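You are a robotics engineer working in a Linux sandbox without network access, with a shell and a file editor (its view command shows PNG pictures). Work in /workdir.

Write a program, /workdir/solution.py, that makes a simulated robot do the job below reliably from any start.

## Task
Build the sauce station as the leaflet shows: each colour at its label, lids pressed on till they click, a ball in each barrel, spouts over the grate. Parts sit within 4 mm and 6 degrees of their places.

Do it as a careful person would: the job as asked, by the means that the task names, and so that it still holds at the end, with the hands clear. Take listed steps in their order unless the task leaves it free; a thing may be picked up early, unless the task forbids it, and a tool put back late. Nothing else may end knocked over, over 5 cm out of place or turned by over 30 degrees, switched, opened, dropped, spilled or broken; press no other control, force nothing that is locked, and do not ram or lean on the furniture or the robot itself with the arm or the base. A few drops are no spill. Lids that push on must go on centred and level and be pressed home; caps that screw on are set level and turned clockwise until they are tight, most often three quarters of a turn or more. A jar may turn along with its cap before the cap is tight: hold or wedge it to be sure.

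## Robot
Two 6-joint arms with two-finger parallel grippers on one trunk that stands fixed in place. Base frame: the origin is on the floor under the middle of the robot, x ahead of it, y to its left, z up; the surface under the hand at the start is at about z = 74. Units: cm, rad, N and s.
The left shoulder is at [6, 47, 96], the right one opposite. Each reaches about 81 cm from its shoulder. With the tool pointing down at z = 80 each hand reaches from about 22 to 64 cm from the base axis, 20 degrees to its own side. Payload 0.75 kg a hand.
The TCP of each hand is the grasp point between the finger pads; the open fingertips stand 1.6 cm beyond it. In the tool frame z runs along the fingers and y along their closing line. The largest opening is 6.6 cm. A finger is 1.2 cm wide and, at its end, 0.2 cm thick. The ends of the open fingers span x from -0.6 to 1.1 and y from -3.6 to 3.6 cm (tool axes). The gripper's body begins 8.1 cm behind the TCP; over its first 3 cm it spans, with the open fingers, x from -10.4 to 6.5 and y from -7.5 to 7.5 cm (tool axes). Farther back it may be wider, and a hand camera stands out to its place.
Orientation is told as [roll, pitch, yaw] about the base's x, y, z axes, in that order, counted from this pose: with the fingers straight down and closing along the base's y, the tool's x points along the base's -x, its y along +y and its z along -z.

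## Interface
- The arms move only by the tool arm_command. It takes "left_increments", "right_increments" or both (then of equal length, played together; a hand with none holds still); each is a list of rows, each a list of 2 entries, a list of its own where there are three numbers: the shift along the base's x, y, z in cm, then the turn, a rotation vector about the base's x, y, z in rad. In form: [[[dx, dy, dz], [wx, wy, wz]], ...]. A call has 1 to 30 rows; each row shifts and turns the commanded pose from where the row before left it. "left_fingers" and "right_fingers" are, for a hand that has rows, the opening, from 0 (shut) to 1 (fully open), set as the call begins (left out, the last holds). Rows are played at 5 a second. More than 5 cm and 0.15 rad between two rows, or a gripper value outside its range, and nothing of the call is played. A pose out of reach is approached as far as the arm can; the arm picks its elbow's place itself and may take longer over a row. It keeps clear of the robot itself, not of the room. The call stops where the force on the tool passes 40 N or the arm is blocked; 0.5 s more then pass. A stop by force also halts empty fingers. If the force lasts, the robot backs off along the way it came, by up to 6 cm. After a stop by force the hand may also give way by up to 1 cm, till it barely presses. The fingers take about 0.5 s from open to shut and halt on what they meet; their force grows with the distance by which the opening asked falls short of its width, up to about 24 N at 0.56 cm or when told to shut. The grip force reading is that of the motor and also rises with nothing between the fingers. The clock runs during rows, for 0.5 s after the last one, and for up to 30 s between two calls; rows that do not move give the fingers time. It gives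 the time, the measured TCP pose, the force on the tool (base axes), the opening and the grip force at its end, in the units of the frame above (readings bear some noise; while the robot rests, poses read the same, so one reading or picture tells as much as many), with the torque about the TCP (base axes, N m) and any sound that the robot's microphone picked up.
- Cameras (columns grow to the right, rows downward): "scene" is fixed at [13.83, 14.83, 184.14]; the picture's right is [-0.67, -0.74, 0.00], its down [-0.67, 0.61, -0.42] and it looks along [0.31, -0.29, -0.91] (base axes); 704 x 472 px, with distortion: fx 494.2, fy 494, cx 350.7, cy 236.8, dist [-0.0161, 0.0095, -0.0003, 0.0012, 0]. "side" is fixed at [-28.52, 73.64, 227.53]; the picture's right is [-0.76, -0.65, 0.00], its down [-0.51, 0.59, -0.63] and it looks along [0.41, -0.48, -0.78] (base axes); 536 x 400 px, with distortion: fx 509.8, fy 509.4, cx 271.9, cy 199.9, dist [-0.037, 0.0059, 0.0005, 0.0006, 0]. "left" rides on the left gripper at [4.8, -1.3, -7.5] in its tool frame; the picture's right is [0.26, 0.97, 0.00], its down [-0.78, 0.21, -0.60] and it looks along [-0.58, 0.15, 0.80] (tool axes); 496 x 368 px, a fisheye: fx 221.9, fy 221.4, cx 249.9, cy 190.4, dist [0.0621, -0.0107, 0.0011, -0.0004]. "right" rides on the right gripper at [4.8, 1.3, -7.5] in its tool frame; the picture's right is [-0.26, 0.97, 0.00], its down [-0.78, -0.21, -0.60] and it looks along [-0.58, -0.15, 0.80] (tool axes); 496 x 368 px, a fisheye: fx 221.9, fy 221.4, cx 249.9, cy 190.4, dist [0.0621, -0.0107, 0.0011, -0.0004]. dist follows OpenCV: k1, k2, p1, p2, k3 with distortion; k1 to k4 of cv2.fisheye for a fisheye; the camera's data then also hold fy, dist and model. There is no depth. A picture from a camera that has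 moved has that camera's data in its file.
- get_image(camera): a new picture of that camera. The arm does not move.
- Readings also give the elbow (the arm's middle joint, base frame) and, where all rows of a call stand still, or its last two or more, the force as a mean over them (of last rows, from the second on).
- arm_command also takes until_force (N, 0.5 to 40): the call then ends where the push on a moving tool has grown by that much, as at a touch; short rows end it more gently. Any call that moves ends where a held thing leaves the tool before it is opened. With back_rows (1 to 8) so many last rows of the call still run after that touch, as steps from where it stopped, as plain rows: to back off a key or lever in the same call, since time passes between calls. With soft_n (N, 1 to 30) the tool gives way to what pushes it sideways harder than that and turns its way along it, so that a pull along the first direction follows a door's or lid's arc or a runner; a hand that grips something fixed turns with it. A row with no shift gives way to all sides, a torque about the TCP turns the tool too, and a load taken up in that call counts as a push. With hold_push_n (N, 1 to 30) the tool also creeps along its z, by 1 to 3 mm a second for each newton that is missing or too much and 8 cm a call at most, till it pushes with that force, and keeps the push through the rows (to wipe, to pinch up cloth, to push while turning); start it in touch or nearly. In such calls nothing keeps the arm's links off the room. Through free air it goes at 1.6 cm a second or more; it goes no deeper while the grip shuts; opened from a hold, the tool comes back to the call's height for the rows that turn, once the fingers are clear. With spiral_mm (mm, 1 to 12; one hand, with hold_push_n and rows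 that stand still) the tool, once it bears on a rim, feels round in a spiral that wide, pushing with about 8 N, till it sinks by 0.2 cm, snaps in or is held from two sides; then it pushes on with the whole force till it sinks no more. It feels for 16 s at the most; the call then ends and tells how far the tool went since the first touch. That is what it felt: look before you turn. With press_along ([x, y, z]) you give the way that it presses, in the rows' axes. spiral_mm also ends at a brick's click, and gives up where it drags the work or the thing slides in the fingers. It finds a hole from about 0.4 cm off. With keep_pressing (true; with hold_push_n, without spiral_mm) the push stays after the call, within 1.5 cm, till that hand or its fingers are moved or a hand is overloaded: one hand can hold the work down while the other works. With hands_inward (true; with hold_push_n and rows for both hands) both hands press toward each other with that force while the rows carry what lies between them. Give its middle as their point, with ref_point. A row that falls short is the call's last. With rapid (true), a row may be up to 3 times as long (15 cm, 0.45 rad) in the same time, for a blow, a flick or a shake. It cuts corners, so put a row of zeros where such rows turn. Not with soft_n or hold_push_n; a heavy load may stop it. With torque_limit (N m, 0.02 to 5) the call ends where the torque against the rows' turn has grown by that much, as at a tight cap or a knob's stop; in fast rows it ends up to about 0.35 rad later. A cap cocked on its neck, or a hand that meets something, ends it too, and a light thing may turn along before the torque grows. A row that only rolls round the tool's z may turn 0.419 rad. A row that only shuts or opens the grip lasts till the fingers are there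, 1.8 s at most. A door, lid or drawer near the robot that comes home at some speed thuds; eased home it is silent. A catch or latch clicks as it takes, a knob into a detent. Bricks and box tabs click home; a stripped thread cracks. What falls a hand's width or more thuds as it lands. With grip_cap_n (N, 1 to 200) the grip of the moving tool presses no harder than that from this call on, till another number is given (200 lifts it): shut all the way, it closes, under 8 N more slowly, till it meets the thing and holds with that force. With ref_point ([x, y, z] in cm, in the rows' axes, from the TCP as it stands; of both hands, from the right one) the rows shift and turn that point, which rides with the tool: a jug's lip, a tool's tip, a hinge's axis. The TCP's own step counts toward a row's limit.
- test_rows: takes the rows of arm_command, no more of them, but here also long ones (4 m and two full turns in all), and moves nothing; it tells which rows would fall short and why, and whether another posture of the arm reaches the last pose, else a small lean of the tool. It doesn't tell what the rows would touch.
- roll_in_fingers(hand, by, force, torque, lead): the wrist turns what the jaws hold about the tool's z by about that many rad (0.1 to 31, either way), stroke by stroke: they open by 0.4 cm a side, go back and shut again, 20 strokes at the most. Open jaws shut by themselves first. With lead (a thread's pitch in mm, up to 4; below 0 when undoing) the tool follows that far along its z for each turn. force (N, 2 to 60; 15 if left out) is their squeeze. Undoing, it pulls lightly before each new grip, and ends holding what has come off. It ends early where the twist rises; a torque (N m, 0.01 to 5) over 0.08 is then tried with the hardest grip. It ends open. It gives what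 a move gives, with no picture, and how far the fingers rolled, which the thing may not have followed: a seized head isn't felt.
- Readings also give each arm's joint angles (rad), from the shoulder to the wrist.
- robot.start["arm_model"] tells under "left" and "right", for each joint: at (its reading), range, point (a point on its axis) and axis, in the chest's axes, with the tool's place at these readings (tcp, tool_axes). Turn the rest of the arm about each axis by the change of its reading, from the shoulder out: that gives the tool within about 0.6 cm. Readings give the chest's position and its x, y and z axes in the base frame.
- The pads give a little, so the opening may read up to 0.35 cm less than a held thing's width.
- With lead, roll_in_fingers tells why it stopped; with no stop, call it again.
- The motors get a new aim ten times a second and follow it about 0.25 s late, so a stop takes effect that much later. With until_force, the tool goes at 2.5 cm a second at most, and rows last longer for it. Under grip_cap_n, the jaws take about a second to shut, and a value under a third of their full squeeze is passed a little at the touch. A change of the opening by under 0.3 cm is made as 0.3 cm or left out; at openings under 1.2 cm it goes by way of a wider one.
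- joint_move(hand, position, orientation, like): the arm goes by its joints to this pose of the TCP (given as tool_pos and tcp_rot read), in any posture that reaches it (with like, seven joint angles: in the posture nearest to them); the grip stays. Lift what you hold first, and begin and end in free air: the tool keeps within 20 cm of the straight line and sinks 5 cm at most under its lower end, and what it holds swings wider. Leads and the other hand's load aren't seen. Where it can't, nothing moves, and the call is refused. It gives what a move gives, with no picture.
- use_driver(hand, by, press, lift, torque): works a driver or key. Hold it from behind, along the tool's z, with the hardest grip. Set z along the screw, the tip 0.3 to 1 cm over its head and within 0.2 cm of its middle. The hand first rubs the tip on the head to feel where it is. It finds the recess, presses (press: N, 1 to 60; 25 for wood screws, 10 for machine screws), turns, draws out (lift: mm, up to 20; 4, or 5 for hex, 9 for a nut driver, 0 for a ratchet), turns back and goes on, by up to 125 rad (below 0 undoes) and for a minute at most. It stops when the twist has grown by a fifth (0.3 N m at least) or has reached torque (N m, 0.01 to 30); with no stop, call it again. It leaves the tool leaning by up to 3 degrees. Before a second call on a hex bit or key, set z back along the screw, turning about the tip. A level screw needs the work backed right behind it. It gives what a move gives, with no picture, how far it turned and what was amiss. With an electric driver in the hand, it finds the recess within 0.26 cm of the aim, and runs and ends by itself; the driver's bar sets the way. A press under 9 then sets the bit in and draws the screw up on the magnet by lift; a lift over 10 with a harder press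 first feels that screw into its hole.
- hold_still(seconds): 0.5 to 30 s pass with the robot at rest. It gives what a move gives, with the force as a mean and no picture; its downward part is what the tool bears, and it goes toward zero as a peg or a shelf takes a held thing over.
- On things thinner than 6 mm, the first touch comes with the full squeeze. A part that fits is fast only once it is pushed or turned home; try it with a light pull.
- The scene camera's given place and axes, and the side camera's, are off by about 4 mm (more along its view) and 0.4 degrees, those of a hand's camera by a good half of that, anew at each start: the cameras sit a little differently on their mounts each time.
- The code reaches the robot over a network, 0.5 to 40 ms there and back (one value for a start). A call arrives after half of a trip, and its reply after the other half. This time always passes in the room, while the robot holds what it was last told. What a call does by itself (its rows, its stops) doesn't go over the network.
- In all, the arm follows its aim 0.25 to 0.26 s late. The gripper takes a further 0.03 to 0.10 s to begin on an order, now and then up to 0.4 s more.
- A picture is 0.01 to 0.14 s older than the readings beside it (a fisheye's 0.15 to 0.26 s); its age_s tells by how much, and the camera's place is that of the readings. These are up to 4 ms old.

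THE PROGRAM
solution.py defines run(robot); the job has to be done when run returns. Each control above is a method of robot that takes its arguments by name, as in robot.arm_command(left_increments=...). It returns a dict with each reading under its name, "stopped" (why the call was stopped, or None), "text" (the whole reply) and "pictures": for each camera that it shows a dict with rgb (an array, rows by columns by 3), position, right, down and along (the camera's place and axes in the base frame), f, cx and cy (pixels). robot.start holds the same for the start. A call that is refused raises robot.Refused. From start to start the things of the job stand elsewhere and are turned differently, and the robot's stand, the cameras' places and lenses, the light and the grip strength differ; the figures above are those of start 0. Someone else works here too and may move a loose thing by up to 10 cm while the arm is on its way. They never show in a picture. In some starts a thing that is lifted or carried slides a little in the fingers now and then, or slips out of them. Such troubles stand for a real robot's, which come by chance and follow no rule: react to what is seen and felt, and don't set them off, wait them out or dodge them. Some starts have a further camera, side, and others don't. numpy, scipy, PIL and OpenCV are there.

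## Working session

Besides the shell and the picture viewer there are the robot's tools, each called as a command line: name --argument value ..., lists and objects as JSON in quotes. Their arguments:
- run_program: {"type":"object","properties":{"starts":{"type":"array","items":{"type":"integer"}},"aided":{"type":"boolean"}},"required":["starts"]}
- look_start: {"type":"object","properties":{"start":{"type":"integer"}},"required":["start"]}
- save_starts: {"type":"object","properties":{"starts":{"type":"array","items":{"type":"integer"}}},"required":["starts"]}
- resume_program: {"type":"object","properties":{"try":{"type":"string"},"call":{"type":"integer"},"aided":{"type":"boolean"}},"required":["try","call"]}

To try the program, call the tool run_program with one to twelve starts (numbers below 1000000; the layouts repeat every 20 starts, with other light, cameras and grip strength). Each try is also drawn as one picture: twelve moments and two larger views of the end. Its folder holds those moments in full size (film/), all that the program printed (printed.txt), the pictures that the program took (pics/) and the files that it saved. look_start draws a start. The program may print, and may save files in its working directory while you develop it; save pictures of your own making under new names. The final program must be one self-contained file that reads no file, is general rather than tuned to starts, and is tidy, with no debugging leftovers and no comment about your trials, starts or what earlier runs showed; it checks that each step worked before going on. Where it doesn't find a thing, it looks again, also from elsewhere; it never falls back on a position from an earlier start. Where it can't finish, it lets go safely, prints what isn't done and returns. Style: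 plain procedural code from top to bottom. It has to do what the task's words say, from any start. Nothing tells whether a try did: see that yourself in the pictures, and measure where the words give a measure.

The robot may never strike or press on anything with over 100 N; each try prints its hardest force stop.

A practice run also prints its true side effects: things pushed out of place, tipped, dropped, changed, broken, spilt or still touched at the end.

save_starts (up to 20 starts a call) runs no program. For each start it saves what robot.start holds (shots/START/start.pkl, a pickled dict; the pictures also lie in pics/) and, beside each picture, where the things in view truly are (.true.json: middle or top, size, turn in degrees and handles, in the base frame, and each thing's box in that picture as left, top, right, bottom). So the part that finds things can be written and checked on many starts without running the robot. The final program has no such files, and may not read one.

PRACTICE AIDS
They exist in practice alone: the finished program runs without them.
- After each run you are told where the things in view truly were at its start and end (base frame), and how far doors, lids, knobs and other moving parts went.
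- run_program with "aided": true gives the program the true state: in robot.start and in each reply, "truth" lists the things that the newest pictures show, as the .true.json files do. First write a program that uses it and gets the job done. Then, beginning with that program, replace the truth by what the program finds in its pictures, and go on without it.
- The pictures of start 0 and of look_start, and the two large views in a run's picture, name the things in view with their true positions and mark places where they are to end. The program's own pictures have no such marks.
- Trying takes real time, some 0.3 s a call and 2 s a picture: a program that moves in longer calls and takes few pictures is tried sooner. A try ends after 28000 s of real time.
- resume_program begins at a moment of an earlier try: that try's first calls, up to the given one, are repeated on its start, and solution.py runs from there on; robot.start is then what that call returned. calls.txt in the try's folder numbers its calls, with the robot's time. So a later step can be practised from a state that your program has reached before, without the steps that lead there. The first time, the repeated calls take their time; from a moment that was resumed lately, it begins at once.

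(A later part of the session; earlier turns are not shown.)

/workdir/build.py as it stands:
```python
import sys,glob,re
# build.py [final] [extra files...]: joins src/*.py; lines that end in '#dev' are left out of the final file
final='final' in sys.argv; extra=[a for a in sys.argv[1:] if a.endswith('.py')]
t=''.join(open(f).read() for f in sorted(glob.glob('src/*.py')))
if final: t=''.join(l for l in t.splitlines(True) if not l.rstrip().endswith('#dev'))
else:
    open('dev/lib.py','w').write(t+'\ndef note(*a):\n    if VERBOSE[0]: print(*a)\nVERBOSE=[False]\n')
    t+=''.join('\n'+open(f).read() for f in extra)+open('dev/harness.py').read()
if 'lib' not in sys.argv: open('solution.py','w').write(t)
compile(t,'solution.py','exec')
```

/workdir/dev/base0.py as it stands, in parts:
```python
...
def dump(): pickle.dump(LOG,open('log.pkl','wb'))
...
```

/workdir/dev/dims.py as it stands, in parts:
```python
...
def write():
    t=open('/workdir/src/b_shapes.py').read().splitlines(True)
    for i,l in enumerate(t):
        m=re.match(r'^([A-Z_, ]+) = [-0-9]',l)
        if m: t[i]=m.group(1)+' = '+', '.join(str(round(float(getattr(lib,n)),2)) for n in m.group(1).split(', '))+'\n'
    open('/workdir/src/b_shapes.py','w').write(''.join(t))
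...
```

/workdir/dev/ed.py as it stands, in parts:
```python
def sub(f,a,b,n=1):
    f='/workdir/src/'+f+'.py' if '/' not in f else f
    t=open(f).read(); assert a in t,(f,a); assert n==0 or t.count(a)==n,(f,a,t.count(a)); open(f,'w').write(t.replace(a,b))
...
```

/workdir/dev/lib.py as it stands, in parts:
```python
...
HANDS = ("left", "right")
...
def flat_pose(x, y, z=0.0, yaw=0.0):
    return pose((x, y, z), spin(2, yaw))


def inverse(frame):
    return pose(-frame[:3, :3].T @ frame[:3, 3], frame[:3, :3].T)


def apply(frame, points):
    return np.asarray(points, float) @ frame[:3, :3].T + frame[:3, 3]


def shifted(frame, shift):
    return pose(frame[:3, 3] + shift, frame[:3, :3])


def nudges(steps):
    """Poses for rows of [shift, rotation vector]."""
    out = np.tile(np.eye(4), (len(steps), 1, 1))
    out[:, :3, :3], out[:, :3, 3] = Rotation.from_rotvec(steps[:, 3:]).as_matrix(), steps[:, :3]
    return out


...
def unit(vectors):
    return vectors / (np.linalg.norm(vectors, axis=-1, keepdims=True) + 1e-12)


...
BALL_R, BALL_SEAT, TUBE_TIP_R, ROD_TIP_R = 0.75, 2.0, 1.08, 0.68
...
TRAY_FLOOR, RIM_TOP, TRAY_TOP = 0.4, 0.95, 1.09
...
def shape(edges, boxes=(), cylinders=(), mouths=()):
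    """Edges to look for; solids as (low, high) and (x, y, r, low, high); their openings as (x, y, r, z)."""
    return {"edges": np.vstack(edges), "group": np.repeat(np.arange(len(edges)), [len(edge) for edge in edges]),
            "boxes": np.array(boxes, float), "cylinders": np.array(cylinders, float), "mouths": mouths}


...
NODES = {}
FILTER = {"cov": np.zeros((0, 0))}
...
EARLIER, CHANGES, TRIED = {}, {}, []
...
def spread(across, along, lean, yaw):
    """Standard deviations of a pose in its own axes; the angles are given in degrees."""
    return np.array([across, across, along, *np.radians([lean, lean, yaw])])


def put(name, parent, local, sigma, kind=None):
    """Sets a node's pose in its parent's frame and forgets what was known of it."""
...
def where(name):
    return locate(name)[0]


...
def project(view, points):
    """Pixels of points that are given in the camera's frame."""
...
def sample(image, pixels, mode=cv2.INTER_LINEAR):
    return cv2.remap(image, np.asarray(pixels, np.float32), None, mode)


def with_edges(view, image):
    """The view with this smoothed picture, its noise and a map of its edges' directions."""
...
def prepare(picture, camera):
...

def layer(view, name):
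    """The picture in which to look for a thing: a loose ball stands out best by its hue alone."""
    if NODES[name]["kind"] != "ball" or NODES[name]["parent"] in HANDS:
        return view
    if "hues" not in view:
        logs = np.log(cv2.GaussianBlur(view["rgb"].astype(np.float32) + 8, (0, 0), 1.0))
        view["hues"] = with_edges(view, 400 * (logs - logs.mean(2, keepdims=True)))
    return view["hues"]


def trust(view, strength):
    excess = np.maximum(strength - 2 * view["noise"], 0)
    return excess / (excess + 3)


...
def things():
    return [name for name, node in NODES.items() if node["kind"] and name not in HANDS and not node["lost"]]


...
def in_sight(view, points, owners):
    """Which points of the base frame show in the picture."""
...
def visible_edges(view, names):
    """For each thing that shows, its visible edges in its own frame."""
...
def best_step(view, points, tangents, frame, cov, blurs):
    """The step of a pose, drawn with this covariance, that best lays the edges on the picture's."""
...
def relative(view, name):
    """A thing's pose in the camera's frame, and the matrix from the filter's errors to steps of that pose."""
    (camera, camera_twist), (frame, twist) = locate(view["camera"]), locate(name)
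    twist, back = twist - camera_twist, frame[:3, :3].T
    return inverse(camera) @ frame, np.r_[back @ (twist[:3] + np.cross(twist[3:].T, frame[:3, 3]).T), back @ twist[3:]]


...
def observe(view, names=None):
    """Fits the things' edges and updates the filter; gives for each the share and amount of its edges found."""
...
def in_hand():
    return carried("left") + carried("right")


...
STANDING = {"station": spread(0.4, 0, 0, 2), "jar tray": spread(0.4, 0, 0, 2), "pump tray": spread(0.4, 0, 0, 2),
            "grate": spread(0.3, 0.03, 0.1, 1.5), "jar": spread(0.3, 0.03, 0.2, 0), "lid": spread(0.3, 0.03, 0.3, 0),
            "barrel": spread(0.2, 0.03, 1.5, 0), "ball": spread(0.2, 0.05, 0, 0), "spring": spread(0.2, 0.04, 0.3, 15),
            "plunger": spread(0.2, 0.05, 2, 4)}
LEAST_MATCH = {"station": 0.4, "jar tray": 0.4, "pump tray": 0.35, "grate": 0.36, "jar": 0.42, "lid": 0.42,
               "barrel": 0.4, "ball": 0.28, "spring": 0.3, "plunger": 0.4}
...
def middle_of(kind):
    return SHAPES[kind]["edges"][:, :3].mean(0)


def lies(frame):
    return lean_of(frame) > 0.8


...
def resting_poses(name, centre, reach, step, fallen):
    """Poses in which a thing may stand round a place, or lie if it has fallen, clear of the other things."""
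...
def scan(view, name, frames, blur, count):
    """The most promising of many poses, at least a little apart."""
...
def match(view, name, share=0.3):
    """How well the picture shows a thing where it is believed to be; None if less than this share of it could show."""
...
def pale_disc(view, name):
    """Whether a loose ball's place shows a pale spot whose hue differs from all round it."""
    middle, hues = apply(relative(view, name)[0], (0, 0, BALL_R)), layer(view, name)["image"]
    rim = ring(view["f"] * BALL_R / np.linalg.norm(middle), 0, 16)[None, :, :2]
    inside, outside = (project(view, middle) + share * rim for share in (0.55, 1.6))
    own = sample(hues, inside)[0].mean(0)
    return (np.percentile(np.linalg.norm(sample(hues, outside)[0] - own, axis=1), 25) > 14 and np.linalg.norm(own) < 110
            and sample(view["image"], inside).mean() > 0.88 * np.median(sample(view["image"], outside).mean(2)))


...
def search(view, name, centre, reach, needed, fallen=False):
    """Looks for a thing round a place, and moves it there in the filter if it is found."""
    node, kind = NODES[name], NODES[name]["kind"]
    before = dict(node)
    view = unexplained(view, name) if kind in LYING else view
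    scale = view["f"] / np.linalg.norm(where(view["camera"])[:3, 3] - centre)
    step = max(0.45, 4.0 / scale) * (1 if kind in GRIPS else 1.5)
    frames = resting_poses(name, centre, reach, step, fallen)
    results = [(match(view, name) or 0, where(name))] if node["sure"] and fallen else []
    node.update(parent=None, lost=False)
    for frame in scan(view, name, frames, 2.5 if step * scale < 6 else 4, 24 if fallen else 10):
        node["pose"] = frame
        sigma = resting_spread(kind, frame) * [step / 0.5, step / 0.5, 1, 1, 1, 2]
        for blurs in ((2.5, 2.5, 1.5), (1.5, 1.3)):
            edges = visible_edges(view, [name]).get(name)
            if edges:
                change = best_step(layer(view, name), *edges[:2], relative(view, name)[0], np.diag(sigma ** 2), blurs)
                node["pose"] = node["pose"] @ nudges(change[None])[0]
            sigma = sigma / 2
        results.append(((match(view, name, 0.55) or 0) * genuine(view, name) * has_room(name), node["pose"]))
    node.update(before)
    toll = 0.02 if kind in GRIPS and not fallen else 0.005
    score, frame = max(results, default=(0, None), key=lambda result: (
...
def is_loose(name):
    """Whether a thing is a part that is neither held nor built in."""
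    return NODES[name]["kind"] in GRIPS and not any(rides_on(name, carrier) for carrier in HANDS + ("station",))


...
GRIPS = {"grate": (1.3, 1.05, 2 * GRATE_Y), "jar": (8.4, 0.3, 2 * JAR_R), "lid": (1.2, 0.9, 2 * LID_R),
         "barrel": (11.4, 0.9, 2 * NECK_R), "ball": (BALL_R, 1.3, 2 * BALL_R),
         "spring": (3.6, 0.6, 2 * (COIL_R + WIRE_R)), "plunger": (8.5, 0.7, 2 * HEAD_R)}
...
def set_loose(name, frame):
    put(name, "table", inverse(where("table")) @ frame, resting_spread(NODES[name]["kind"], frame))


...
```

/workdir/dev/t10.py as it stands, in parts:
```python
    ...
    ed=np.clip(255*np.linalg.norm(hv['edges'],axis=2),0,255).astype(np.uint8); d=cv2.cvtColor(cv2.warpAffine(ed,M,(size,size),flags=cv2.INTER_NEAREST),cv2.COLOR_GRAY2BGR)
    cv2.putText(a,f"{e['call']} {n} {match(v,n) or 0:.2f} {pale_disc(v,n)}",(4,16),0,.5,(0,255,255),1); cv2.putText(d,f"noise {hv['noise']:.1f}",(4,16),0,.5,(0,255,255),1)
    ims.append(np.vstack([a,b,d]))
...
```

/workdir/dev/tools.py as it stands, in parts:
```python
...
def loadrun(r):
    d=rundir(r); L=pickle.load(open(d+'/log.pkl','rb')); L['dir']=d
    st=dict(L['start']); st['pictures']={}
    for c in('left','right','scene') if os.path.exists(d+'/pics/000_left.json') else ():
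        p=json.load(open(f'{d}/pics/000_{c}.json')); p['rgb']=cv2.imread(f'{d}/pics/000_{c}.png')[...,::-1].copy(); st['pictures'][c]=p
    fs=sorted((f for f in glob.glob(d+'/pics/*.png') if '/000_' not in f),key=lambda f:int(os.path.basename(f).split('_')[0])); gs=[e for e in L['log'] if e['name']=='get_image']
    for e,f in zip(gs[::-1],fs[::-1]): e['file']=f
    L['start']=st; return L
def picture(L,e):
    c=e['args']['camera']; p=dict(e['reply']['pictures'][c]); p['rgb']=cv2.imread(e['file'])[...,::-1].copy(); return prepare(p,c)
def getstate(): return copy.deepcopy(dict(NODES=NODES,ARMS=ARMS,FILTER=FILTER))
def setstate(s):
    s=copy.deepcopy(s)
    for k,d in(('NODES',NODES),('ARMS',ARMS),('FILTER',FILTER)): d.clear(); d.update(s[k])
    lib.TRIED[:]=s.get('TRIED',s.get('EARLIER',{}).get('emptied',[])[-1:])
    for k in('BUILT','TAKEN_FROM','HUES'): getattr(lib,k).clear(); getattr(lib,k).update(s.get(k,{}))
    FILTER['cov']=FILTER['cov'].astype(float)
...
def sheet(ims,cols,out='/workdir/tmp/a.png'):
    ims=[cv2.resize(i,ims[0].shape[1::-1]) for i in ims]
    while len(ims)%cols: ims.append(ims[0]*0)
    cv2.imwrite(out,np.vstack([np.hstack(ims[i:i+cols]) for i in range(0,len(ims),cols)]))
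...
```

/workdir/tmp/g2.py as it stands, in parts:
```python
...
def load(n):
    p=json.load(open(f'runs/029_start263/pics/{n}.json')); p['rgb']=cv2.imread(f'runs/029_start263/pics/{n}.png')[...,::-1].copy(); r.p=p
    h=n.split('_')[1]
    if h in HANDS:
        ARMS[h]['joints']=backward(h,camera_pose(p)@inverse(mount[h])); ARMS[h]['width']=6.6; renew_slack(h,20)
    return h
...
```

View /workdir/tmp/a.png

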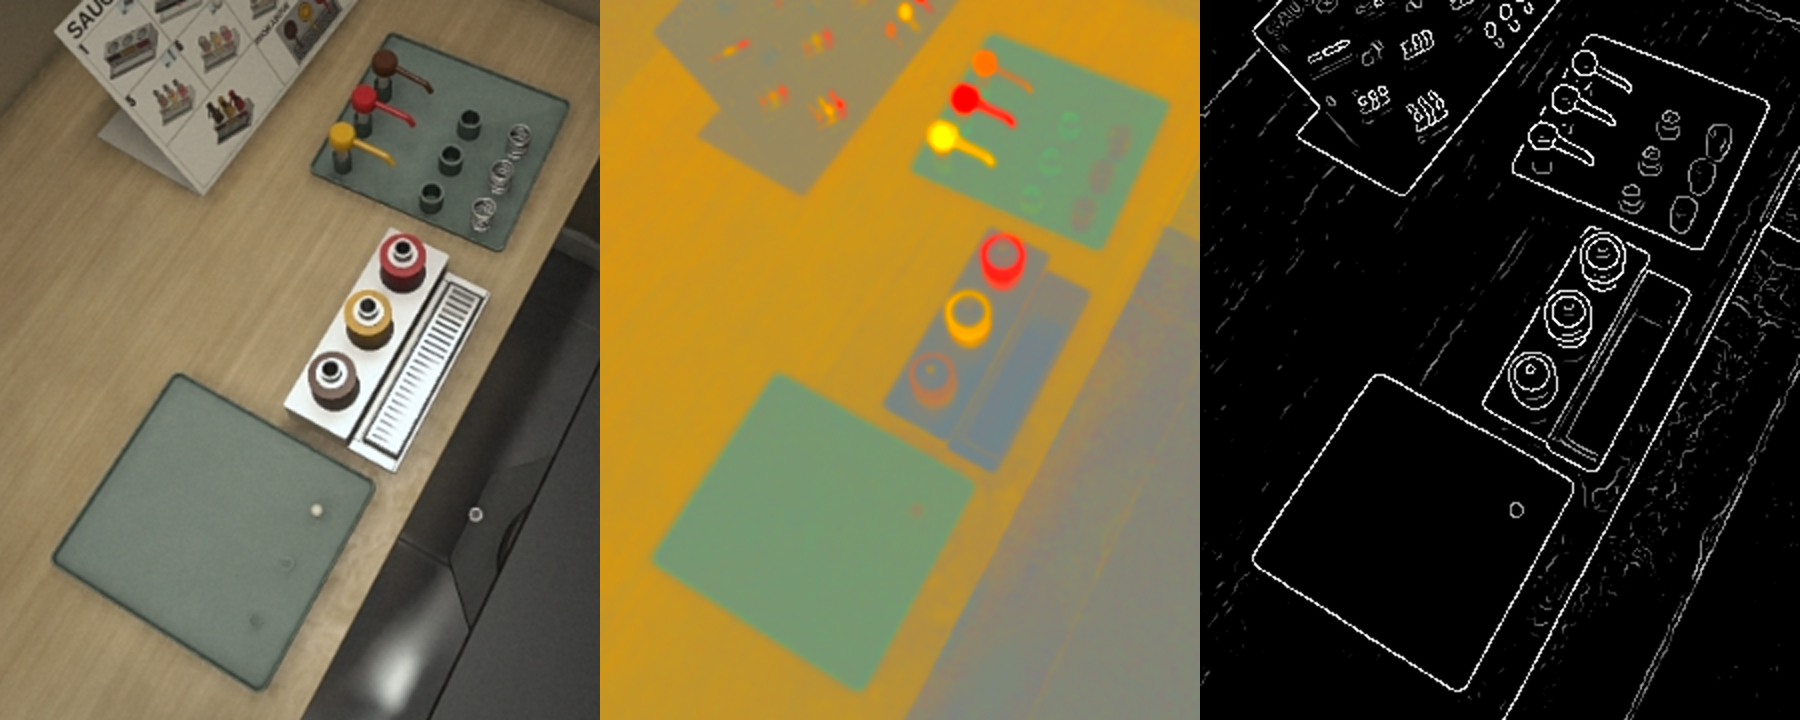

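```bash
cd /workdir && df -h . | tail -1; for d in runs/*; do [ -f $d/log.pkl ] && [ -d $d/pics ] && echo $d $(ls $d/pics | wc -l) $(grep -c "grip ball" $d/notes.txt); done | awk '$2>100 && $3>=3' | tr '\n' ';' | sed 's/runs\///g'; grep -n "BALL_R =\|BALL_R,\|SEAT_PITCH" src/b_shapes.py; grep -n "def put" -A16 src/c_state.py
```

```text
/dev/vda        252G   14G   68G  18% /
009_start38 466 3;009_start58 446 3;011_start81 398 9;011_start83 650 3;013_start102 570 3;013_start103 536 3;013_start107 548 3;013_start109 568 3;013_start113 562 3;013_start115 498 3;018_start147 566 3;018_start159 558 3;018_start165 546 3;019_start143 600 3;019_start156 576 4;020_start161 514 3;020_start163 1086 3;020_start166 564 4;021_start174 510 3;021_start177 490 3;021_start178 636 3;021_start184 516 3;022_start160 570 3;022_start162 556 3;022_start164 538 3;022_start167 570 3;022_start168 566 3;022_start169 580 3;022_start173 564 3;022_start175 530 3;023_start200 534 3;023_start201 558 3;023_start203 538 3;023_start206 562 3;023_start210 514 3;023_start211 538 3;023_start212 580 3;023_start214 542 3;023_start216 560 3;023_start217 546 3;023_start219 530 3;024_start223 680 3;024_start225 814 3;028_start161 558 3;028_start164 562 3;028_start166 534 3;028_start168 530 3;028_start210 574 3;028_start219 582 3;028_start225 590 3;028_start242 564 3;030_start263 562 3;036_start339 604 3;15:BALL_R, BALL_SEAT, TUBE_TIP_R, ROD_TIP_R = 0.75, 2.0, 1.08, 0.68
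21:JAR_TRAY_X, JAR_TRAY_NEAR, JAR_TRAY_FAR, SEAT_PITCH = 13.32, -4.89, 24.04, 7.0
132:        "ball": shape([ring(BALL_R, 0, 20) + [0, 0, BALL_R, 0, 0, 0, 0]],
133:                      cylinders=[(0, 0, 0.8 * BALL_R, 0.2 * BALL_R, 1.8 * BALL_R)]),
21:def put(name, parent, local, sigma, kind=None):
22-    """Sets a node's pose in its parent's frame and forgets what was known of it."""
23-    if name not in NODES:
24-        size = len(FILTER["cov"])
25-        NODES[name] = {"at": slice(size, size + 6), "kind": kind}
26-        FILTER["cov"] = np.pad(FILTER["cov"], (0, 6))
27-    node = NODES[name]
28-    node.update(parent=parent, pose=local, lost=False, sure=False)
29-    FILTER["cov"][node["at"], :] = FILTER["cov"][:, node["at"]] = 0
30-    loosen(name, sigma)
31-
32-
33-def loosen(name, sigma):
34-    at = NODES[name]["at"]
35-    FILTER["cov"][at, at] += np.diag(np.square(sigma))
36-
37-grep: runs/002_start0/notes.txt: No such file or directory
grep: runs/004_start0/notes.txt: No such file or directory
grep: runs/004_start1/notes.txt: No such file or directory
grep: runs/005_start1/notes.txt: No such file or directory
grep: runs/006_start1/notes.txt: No such file or directory
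```

```bash
cd /workdir && cat > dev/ballset.py <<'E'
from tools import *
from multiprocessing import Pool
def one(d):
    try: L=loadrun(d)
    except Exception as x: return []
    notes=open(d+'/notes.txt').read()
    if 'DROPPED' in notes and 'MISHAP ball' in notes: return []
    gs=[e for e in L['log'] if e['name']=='get_image' and 'file' in e and 'jar tray' in e['state']['NODES'] and 'ball 0' in e['state']['NODES']]
    gone={}
    for e in gs:
        for n,f in e['state'].get('TAKEN_FROM',{}).items():
            if n.startswith('ball') and n not in gone:
                setstate(e['state']); p=apply(inverse(where('jar tray')),f[:3,3]); k=int(round(p[0]/7))
                gone[n]=(k if abs(p[0]-7*k)<1.2 and abs(p[1])<1.2 else None,e['call'])
    if sorted(str(k) for k,_ in gone.values())!=['-1','0','1']: print(d,'skipped',gone); return []
    gone=dict(gone.values()); out=[]; last=max(gone.values())
    for e in gs:
        cam=e['args']['camera']
        if cam=='right' or e['call']>last+140: continue
        setstate(e['state']); v=picture(L,e); seats=apply(where('jar tray'),[(7*k,0,TRAY_FLOOR+.07+BALL_R) for k in(-1,0,1)])
        eye=where(v['camera'])[:3,3]
        if in_hand() and cam=='left' and 'ball' in in_hand()[0]: continue
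        ok=in_sight(v,seats,np.full(3,'jar tray')) | in_sight(v,seats+.8*unit(eye-seats),np.full(3,'jar tray'))
        if not ok.any() or cam=='left' and np.linalg.norm(seats-eye,axis=1)[ok].min()>42: continue
        observe(v)
        if (match(v,'jar tray') or 0)<.35: continue
        p={k:x for k,x in e['reply']['pictures'][cam].items()}
        out.append(dict(run=d,call=e['call'],cam=cam,file=e['file'],pic=p,state=dict(getstate(),FILTER=dict(cov=FILTER['cov'].astype(np.float32))),present={k:e['call']<gone[k] for k in gone}))
    return out
if __name__=='__main__':
    ds=[d for d in sorted(glob.glob('runs/*')) if os.path.exists(d+'/log.pkl') and os.path.exists(d+'/notes.txt') and open(d+'/notes.txt').read().count('grip ball')>=3 and len(glob.glob(d+'/pics/*.png'))>100 and d>'runs/013']
    cv2.setNumThreads(1)
    with Pool(2) as P: R=sum(P.map(one,ds,1),[])
    pickle.dump(R,open('tmp/ballset.pkl','wb')); print(len(R),sum(r['cam']=='scene' for r in R),len({r['run'] for r in R}))
E
time ./py dev/ballset.py; cat py
```

```text
1132 276 40
#!/bin/bash
PYTHONPATH=/workdir/dev:$PYTHONPATH exec python "$@"
real	7m53.261s
user	15m25.806s
sys	0m5.259s
```

```bash
cd /workdir && cat > dev/balltest.py <<'E'
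from tools import *
from multiprocessing import Pool
R=pickle.load(open('tmp/ballset.pkl','rb'))
def mk(k,t):
    def layer(view,name):
        if NODES[name]["kind"]!="ball" or NODES[name]["parent"] in HANDS: return view
        key=('hues',k,t)
        if key not in view:
            s=cv2.GaussianBlur(view["rgb"].astype(np.float32)+8,(0,0),1.0); logs=np.log(s)
            view[key]=with_edges(view,400*(logs-logs.mean(2,keepdims=True))+k*np.maximum(s.mean(2,keepdims=True)-t,0))
        return view[key]
    return layer
VAR=[(0,0),(.6,215),(1.2,215),(1.0,195)]
def one(i):
    r=R[i]; p=dict(r['pic']); p['rgb']=cv2.imread(r['file'])[...,::-1].copy(); v=prepare(p,r['cam']); out=[]
    if r['cam']=='scene' and i%3: return out
    for k in(-1,0,1):
        row=[]
        for var in VAR:
            lib.layer=mk(*var); setstate(r['state']); n='ball 2'
            for b in('ball 0','ball 1'): NODES[b]['lost']=True
            put(n,'jar tray',flat_pose(7*k,0,TRAY_FLOOR+.07),STANDING['ball']); seat=where(n)[:3,3].copy()
            if lib.match(v,n,.9) is None: break
            node=NODES[n]; node.update(parent=None,pose=where(n)); sg=spread(.35,.05,0,0)
            for blurs in((2.5,1.5,1.5),(1.5,1.3)):
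                ed=visible_edges(v,[n]).get(n)
                if ed: node['pose']=node['pose']@nudges(best_step(lib.layer(v,n),*ed[:2],relative(v,n)[0],np.diag(sg**2),blurs)[None])[0]
                sg=sg/2
            c=project(v,apply(relative(v,n)[0],(0,0,BALL_R)))
            row.append((lib.match(v,n) or 0,lib.pale_disc(v,n),np.linalg.norm((where(n)[:3,3]-seat)[:2]),p['rgb'][int(np.clip(c[1],0,p['rgb'].shape[0]-1)),int(np.clip(c[0],0,p['rgb'].shape[1]-1))].mean()))
        if len(row)==len(VAR): out.append((i,k,r['cam']=='scene',r['present'][k],np.linalg.norm(seat-where(v['camera'])[:3,3]),np.array(row,float)))
    return out
if __name__=='__main__':
    cv2.setNumThreads(1)
    with Pool(2) as P: O=sum(P.map(one,range(len(R)),8),[])
    pickle.dump(O,open('tmp/balltest.pkl','wb'))
    for name,sel in(('hand present dim',lambda o:not o[2] and o[3] and o[5][0,3]<235),('hand present bright',lambda o:not o[2] and o[3] and o[5][0,3]>=235),('hand empty',lambda o:not o[2] and not o[3]),('scene present',lambda o:o[2] and o[3]),('scene empty',lambda o:o[2] and not o[3])):
        A=np.array([o[5] for o in O if sel(o)]); print(name,len(A))
        for j,var in enumerate(VAR): print('  ',var,'match pct',np.percentile(A[:,j,0],[1,5,25,50,95,99]),'disc',A[:,j,1].mean().round(3),'shows',((A[:,j,0]>.28)*A[:,j,1]).mean().round(3),'found',((A[:,j,0]>.38)*A[:,j,1]).mean().round(3),'err',np.percentile(A[:,j,2],[50,90,99]))
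E
time ./py dev/balltest.py
```

```text
hand present dim 1092
   (0, 0) match pct [0.33 0.44 0.54 0.59 0.7  0.73] disc 0.992 shows 0.991 found 0.963 err [0.13 0.26 0.68]
   (0.6, 215) match pct [0.36 0.44 0.54 0.59 0.7  0.73] disc 0.998 shows 0.997 found 0.979 err [0.13 0.27 0.69]
   (1.2, 215) match pct [0.35 0.44 0.54 0.59 0.7  0.73] disc 0.999 shows 0.998 found 0.982 err [0.13 0.27 0.7 ]
   (1.0, 195) match pct [0.39 0.44 0.53 0.58 0.7  0.73] disc 1.0 shows 1.0 found 0.992 err [0.14 0.27 0.7 ]
hand present bright 101
   (0, 0) match pct [0.27 0.37 0.49 0.57 0.68 0.73] disc 0.97 shows 0.95 found 0.921 err [0.13 0.22 0.46]
   (0.6, 215) match pct [0.37 0.43 0.49 0.55 0.7  0.7 ] disc 1.0 shows 1.0 found 0.98 err [0.13 0.24 0.46]
   (1.2, 215) match pct [0.35 0.4  0.48 0.55 0.68 0.73] disc 1.0 shows 1.0 found 0.97 err [0.13 0.24 0.48]
   (1.0, 195) match pct [0.34 0.37 0.48 0.56 0.7  0.71] disc 0.99 shows 0.98 found 0.911 err [0.15 0.25 0.53]
hand empty 291
   (0, 0) match pct [-0.    0.    0.    0.02  0.21  0.3 ] disc 0.0 shows 0.0 found 0.0 err [0.34 0.74 1.44]
   (0.6, 215) match pct [-0.    0.    0.    0.02  0.21  0.29] disc 0.0 shows 0.0 found 0.0 err [0.33 0.74 1.56]
   (1.2, 215) match pct [-0.    0.    0.    0.01  0.21  0.29] disc 0.0 shows 0.0 found 0.0 err [0.33 0.72 1.52]
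   (1.0, 195) match pct [-0.    0.    0.    0.01  0.21  0.33] disc 0.003 shows 0.003 found 0.0 err [0.32 0.76 1.5 ]
scene present 193
   (0, 0) match pct [0.27 0.3  0.4  0.44 0.53 0.55] disc 0.995 shows 0.974 found 0.834 err [0.23 0.55 0.83]
   (0.6, 215) match pct [0.27 0.3  0.4  0.44 0.53 0.55] disc 0.995 shows 0.974 found 0.834 err [0.23 0.54 0.82]
   (1.2, 215) match pct [0.27 0.3  0.4  0.44 0.53 0.55] disc 0.995 shows 0.974 found 0.834 err [0.23 0.55 0.82]
   (1.0, 195) match pct [0.14 0.28 0.39 0.44 0.54 0.55] disc 0.995 shows 0.948 found 0.798 err [0.24 0.54 0.83]
scene empty 92
   (0, 0) match pct [0. 0. 0. 0. 0. 0.] disc 0.0 shows 0.0 found 0.0 err [0.02 0.03 0.04]
   (0.6, 215) match pct [0. 0. 0. 0. 0. 0.] disc 0.0 shows 0.0 found 0.0 err [0.02 0.03 0.04]
   (1.2, 215) match pct [0. 0. 0. 0. 0. 0.] disc 0.0 shows 0.0 found 0.0 err [0.02 0.03 0.04]
   (1.0, 195) match pct [0. 0. 0. 0. 0. 0.] disc 0.0 shows 0.0 found 0.0 err [0.02 0.04 0.05]
real	3m17.956s
user	6m20.800s
sys	0m9.349s
```

```bash
cd /workdir && cp dev/lib.py dev/lib_old.py && cat dev/ed.py | head -20 && python - <<'E'
import re
p='src/d_vision.py'; t=open(p).read()
old=t[t.index('def layer(view, name):'):t.index('def trust(')]
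new='''def layer(view, name):
    """The picture in which to look for a thing: a loose ball stands out by its hue, or by its glare if overexposed."""
    if NODES[name]["kind"] != "ball" or NODES[name]["parent"] in HANDS:
        return view
    if "hues" not in view:
        rgb = cv2.GaussianBlur(view["rgb"].astype(np.float32) + 8, (0, 0), 1.0)
        glare = 0.6 * np.maximum(rgb.mean(2, keepdims=True) - 215, 0)
        view["hues"] = with_edges(view, 400 * (np.log(rgb) - np.log(rgb).mean(2, keepdims=True)) + glare)
    return view["hues"]


'''
open(p,'w').write(t.replace(old,new))
p='src/f_search.py'; t=open(p).read()
old='''    step = max(0.45, 4.0 / scale) * (1 if kind in GRIPS else 1.5)
    frames = resting_poses(name, centre, reach, step, fallen)
'''
new='''    step = max(0.25, 1.5 / scale) if kind == "ball" else max(0.45, 4.0 / scale) * (1 if kind in GRIPS else 1.5)
    frames = resting_poses(name, centre, reach, step, fallen)
    blur = 1.3 if kind == "ball" and scale < 12 else 2.5 if step * scale < 6 else 4
'''
assert old in t; t=t.replace(old,new)
old='''    for frame in scan(view, name, frames, 2.5 if step * scale < 6 else 4, 24 if fallen else 10):
'''
new='''    for frame in scan(view, name, frames, blur, 24 if fallen else 10):
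'''
assert old in t; t=t.replace(old,new)
old='''        for blurs in ((2.5, 2.5, 1.5), (1.5, 1.3)):
'''
new='''        for blurs in ((min(blur, 2.5), min(blur, 2.5), 1.5), (1.5, 1.3)):
'''
assert old in t; t=t.replace(old,new)
open(p,'w').write(t)
E
python build.py lib
cat > dev/ballsearch.py <<'E'
import sys,importlib
if sys.argv[1]=='old': sys.modules['lib']=importlib.import_module('lib_old')
from tools import *
from multiprocessing import Pool
R=pickle.load(open('tmp/ballset.pkl','rb'))
def one(i):
    r=R[i]; out=[]; rng=np.random.default_rng(i); scene=r['cam']=='scene'
    if i%(2 if scene else 4): return out
    p=dict(r['pic']); p['rgb']=cv2.imread(r['file'])[...,::-1].copy(); v=prepare(p,r['cam'])
    setstate(r['state']); k=int(rng.integers(3))-1; n=f'ball {k+1}'
    for j in(-1,0,1):
        put(f'ball {j+1}','jar tray',flat_pose(7*j,0,TRAY_FLOOR+.07),STANDING['ball']); NODES[f'ball {j+1}'].update(sure=True,lost=not r['present'][j])
    NODES[n]['lost']=False; true=where(n).copy()
    if match(v,n,.9) is None: return out
    a=rng.uniform(0,7); set_loose(n,shifted(true,8*np.array([np.cos(a),np.sin(a),0]))); t=time.process_time(); res=[]
    for attempt in range(3 if scene else 1):
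        NODES[n]['sure']=False
        got=search(v,n,where('station')[:3,3],45,LEAST_MATCH['ball']-.1,fallen=True) if scene else search(v,n,where(n)[:3,3],16,LEAST_MATCH['ball']+.08,fallen=True)
        res.append('-' if not got else 'T' if np.linalg.norm((where(n)-true)[:2,3])<1.3 else 'F'); lib.TRIED.append(where(n))
        if res[-1]!='F': break
    return [(i,scene,r['present'][k],''.join(res),(time.process_time()-t)/len(res),where(n)[:3,3],r['run'],r['call'])]
if __name__=='__main__':
    cv2.setNumThreads(1)
    with Pool(2) as P: O=sum(P.map(one,range(len(R)),8),[])
    from collections import Counter
    for s in(True,False):
        for pr in(True,False): print('scene' if s else 'hand','present' if pr else 'absent',dict(Counter(o[3] for o in O if o[1]==s and o[2]==pr)),'cpu',np.round(np.percentile([o[4] for o in O if o[1]==s],[50,100]),1))
    if sys.argv[1]!='old':
        for o in O:
            if o[3][0]!='T' and o[2] or 'F' in o[3] and not o[1]: print(o[0],o[1],o[2],o[3],o[5],o[6],o[7])
E
time ./py dev/ballsearch.py old; time ./py dev/ballsearch.py new
```

```text
def sub(f,a,b,n=1):
    f='/workdir/src/'+f+'.py' if '/' not in f else f
    t=open(f).read(); assert a in t,(f,a); assert n==0 or t.count(a)==n,(f,a,t.count(a)); open(f,'w').write(t.replace(a,b))
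def swap(f,name,new):
    """replace a whole top-level function"""
    import re
    f='/workdir/src/'+f+'.py'; t=open(f).read(); a=t.index('def '+name+'('); m=re.search(r'\n\n\n(?=\S)',t[a:]); b=a+m.start()+1 if m else len(t)
    open(f,'w').write(t[:a]+new.strip('\n')+'\n'+t[b:] if new else t[:a]+t[b+2:])
scene present {'FFF': 27, 'F-': 27, 'FF-': 16, '-': 18, 'T': 8} cpu [0.7 1.2]
scene absent {'F-': 17, '-': 6, 'FFF': 7, 'FF-': 10} cpu [0.7 1.2]
hand present {'F': 4, 'T': 97, '-': 3} cpu [0.7 1.6]
hand absent {'-': 24} cpu [0.7 1.6]
scene present {'T': 83, 'FT': 6, 'FFF': 2, 'FFT': 5} cpu [0.9 1.6]
scene absent {'FFF': 29, 'F-': 2, 'FF-': 6, '-': 3} cpu [0.9 1.6]
hand present {'F': 3, 'T': 99, '-': 2} cpu [0.7 1.9]
hand absent {'-': 24} cpu [0.7 1.9]
0 False True F [44.36 17.36 74.38] runs/018_start147 8
140 True True FT [34.79 26.32 74.33] runs/021_start174 372
180 False True F [35.67 21.01 74.48] runs/021_start178 8
276 True True FT [39.64 20.99 74.35] runs/022_start162 209
282 True True FT [39.2  14.02 74.26] runs/022_start162 465
338 True True FFF [17.54 -0.85 74.11] runs/022_start167 523
376 True True FFF [41.19  7.22 74.32] runs/022_start169 238
452 False True F [46.91 24.42 74.45] runs/022_start175 8
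456 True True FFT [37.88 24.7  74.3 ] runs/022_start175 121
458 True True FFT [37.14 31.7  74.22] runs/022_start175 247
464 True True FFT [37.05 31.63 74.3 ] runs/022_start175 362
584 True True FFT [40.57 29.16 74.25] runs/023_start206 340
636 True True FT [37.42 32.85 74.33] runs/023_start211 317
728 False True - [43.56 22.37 74.49] runs/023_start216 133
980 True True FFT [29.76 33.08 74.35] runs/028_start210 86
988 True True FT [29.44 33.17 74.28] runs/028_start210 451
1076 False True - [41.61 35.66 74.27] runs/030_start263 125
1102 True True FT [39.78 26.65 74.1 ] runs/036_start339 99
real	2m57.348s
user	5m44.554s
sys	0m3.984s

real	2m53.818s
user	5m36.379s
sys	0m3.332s
```

```bash
cd /workdir && cat > dev/t12.py <<'E'
from tools import *
R=pickle.load(open('tmp/ballset.pkl','rb')); ims=[]
for i in map(int,sys.argv[1:]):
    r=R[i]; rng=np.random.default_rng(i); scene=r['cam']=='scene'
    p=dict(r['pic']); p['rgb']=cv2.imread(r['file'])[...,::-1].copy(); v=prepare(p,r['cam'])
    setstate(r['state']); k=int(rng.integers(3))-1; n=f'ball {k+1}'
    for j in(-1,0,1):
        put(f'ball {j+1}','jar tray',flat_pose(7*j,0,TRAY_FLOOR+.07),STANDING['ball']); NODES[f'ball {j+1}'].update(sure=True,lost=not r['present'][j])
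    NODES[n]['lost']=False; true=where(n).copy(); im=p['rgb'][...,::-1].copy()
    px=lambda f: project(v,apply(inverse(where(v['camera'])),apply(f,(0,0,BALL_R))))
    a=rng.uniform(0,7); set_loose(n,shifted(true,8*np.array([np.cos(a),np.sin(a),0]))); cv2.circle(im,tuple(px(true).astype(int).tolist()),11,(0,255,0),1); txt=[]
    for attempt in range(3 if scene else 1):
        NODES[n]['sure']=False
        got=search(v,n,where('station')[:3,3],45,LEAST_MATCH['ball']-.1,fallen=True) if scene else search(v,n,where(n)[:3,3],16,LEAST_MATCH['ball']+.08,fallen=True)
        lib.TRIED.append(where(n)); cv2.circle(im,tuple(px(where(n)).astype(int).tolist()),9,(255,0,255),1); txt.append(f'{match(v,n) or 0:.2f}')
    im=cv2.resize(im,(620,440),interpolation=cv2.INTER_CUBIC); cv2.putText(im,f"{i} "+' '.join(txt),(4,16),0,.55,(0,255,255),1); ims.append(im)
sheet(ims,3)
E
./py dev/t12.py 0 180 452 728 1076 338 376 456 980
```

```text
(no output)
```

View /workdir/tmp/a.png

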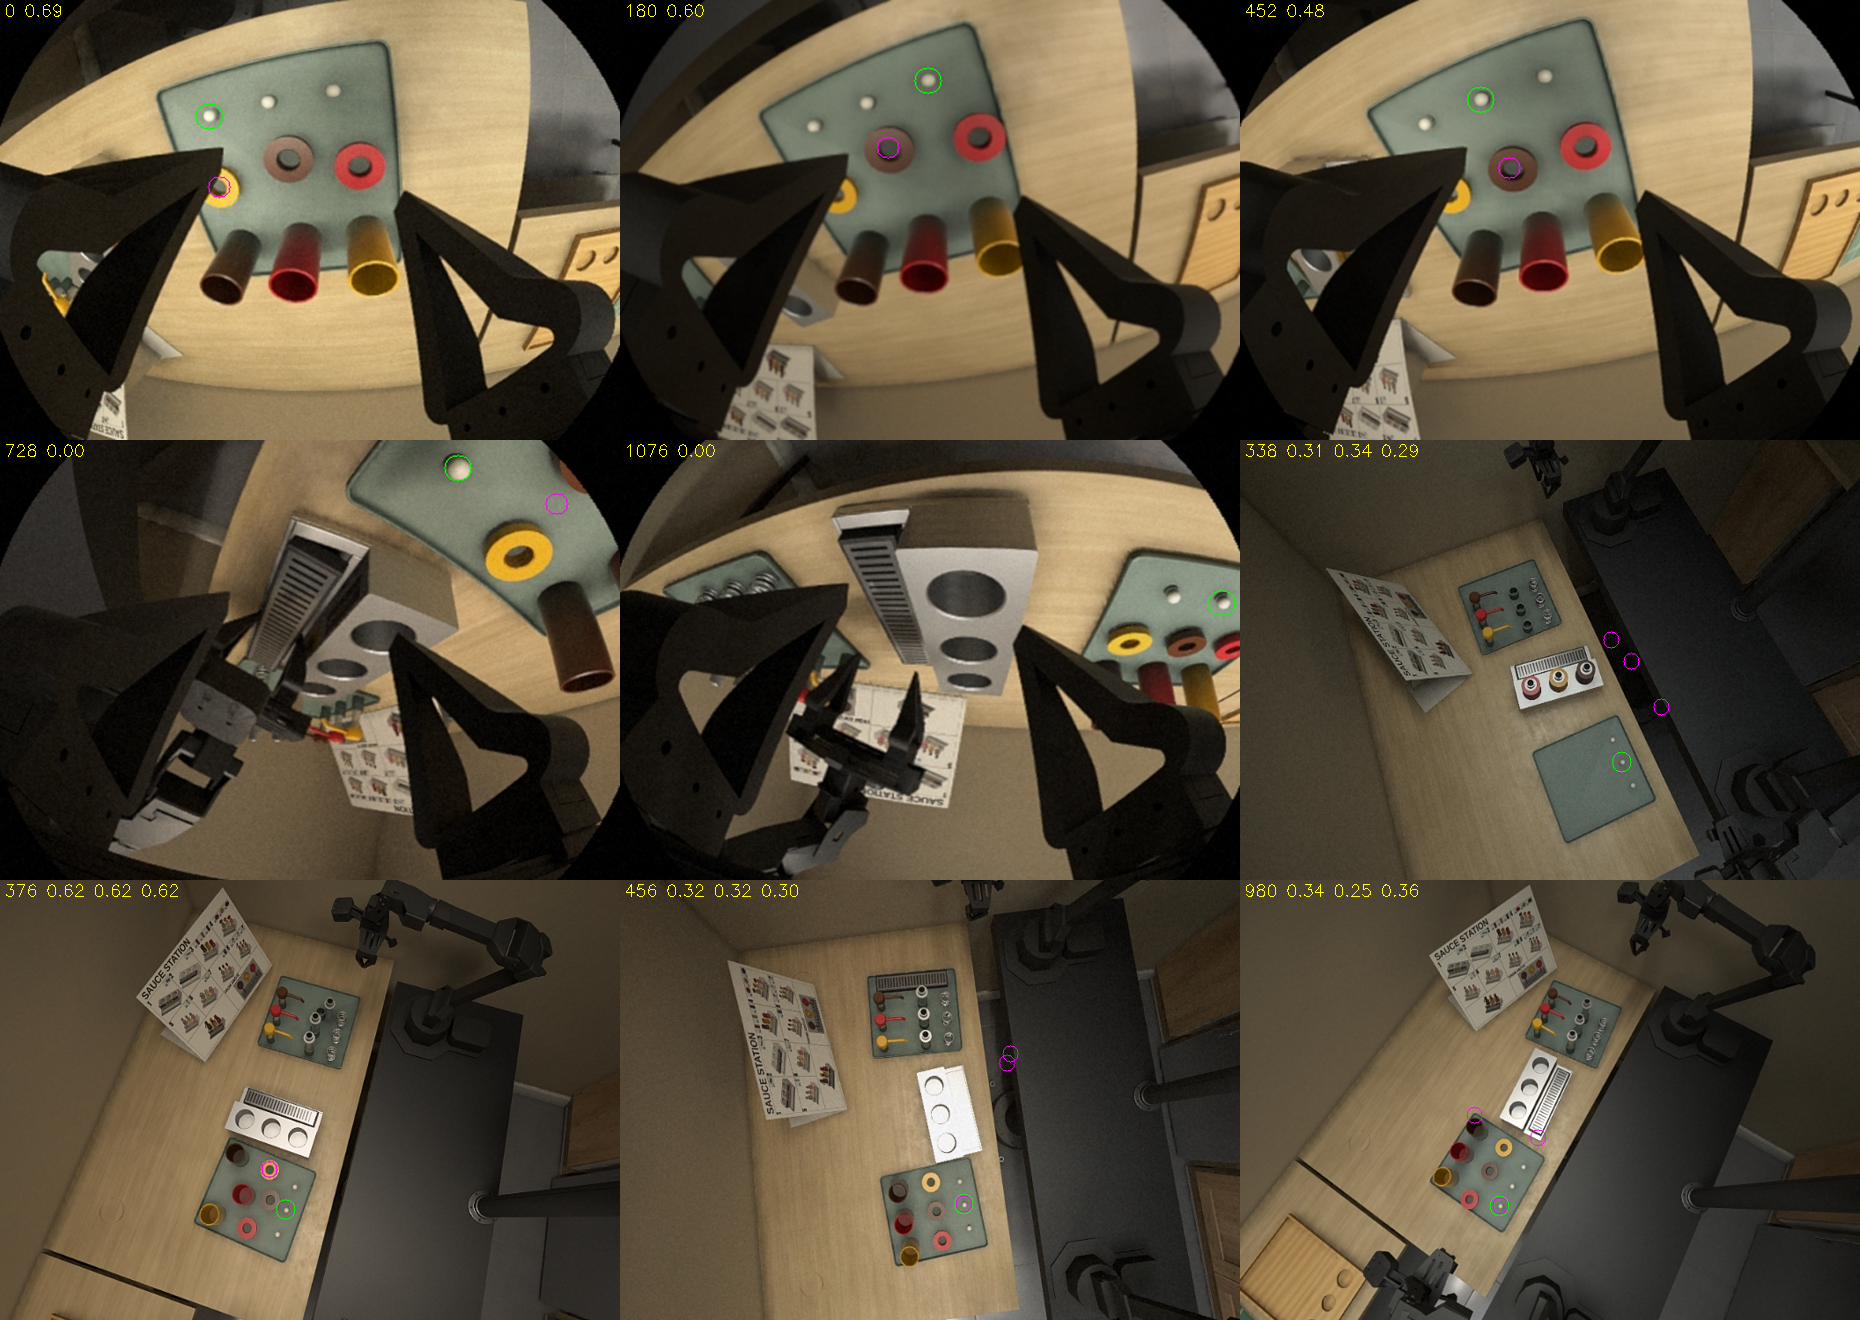

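```bash
cd /workdir && ./py - <<'E'
import pickle,numpy as np
O=pickle.load(open('tmp/balltest.pkl','rb'))
for s in (False,True):
    b=np.array([o[5][1,3] for o in O if o[2]==s and o[3] and o[5][1,1]]); print(s,len(b),np.percentile(b,[0,.3,1,5,50]))
import cv2
R=pickle.load(open('tmp/ballset.pkl','rb'))
im=cv2.imread(R[338]['file']); print([im[int((y-440)*472/440)-1:int((y-440)*472/440)+2,int((x-1240)*704/620)-1:int((x-1240)*704/620)+2].mean() for x,y in((1611,639),(1631,661),(1661,707))])
im=cv2.imread(R[456]['file']); print([im[int((y-880)*472/440)-1:int((y-880)*472/440)+2,int((x-620)*704/620)-1:int((x-620)*704/620)+2].mean() for x,y in((1010,1053),(1007,1063))])
E
```

```text
False 1191 [ 53.66666667  67.85666667  73.26666667  91.66666667 186.        ]
True 192 [143.66666667 150.16066667 156.82       163.03333333 193.66666667]
[np.float64(9.777777777777779), np.float64(1.8148148148148149), np.float64(11.222222222222221)]
[np.float64(21.0), np.float64(22.22222222222222)]
```

```bash
cd /workdir && ./py - <<'E'
from ed import *
sub('f_search','''            and sample(view["image"], inside).mean() > 0.88 * np.median(sample(view["image"], outside).mean(2)))''','''            and sample(view["image"], inside).mean() > max(100, 0.88 * np.median(sample(view["image"], outside).mean(2))))''')
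E
python build.py lib
cat > dev/anysearch.py <<'E'
from tools import *
from multiprocessing import Pool
R=pickle.load(open('tmp/ballset.pkl','rb'))
def one(job):
    i,kind=job; r=R[i]; rng=np.random.default_rng(i)
    setstate(r['state']); names=[n for n in things() if NODES[n]['kind']==kind and is_loose(n)]
    if not names: return []
    p=dict(r['pic']); p['rgb']=cv2.imread(r['file'])[...,::-1].copy(); v=prepare(p,r['cam'])
    for n in things():
        if NODES[n]['kind'] in GRIPS: NODES[n]['sure']=True
    n=names[rng.integers(len(names))]; true=where(n).copy(); m=match(v,n,.7)
    if m is None: return []
    a=rng.uniform(0,7); set_loose(n,shifted(true,8*np.array([np.cos(a),np.sin(a),0]))); t=time.process_time(); res=[]
    for attempt in range(3):
        NODES[n]['sure']=False
        got=search(v,n,where('station')[:3,3],45,LEAST_MATCH[kind]-.1,fallen=True)
        mid=lambda f: apply(f,middle_of(kind))[:2]
        res.append('-' if not got else 'T' if np.linalg.norm(mid(where(n))-mid(true))<4 else 'F'); lib.TRIED.append(where(n))
        if res[-1]!='F': break
    return [(i,kind,''.join(res),(time.process_time()-t)/len(res),m,where(n)[:3,3],lies(where(n)))]
if __name__=='__main__':
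    cv2.setNumThreads(1); S=[i for i,r in enumerate(R) if r['cam']=='scene']; jobs=[]
    for kind in sys.argv[2:]:
        ok=[i for i in S if any(nd['kind']==kind and nd['parent'] in('table','jar tray','pump tray') for nd in R[i]['state']['NODES'].values())]
        jobs+=[(i,kind) for i in ok[::max(1,len(ok)//int(sys.argv[1]))]]
    with Pool(2) as P: O=sum(P.map(one,jobs,2),[])
    from collections import Counter
    for kind in sys.argv[2:]:
        o=[x for x in O if x[1]==kind]; print(kind,dict(Counter(x[2] for x in o)),'cpu',np.round(np.percentile([x[3] for x in o],[50,100]),1),'match at true',np.percentile([x[4] for x in o],[5,50]))
    for x in O:
        if 'T' not in x[2]: print(x)
E
time timeout 570 ./py dev/anysearch.py 24 ball grate jar lid barrel spring plunger
```

```text
real	9m30.019s
user	0m0.711s
sys	0m0.212s
```

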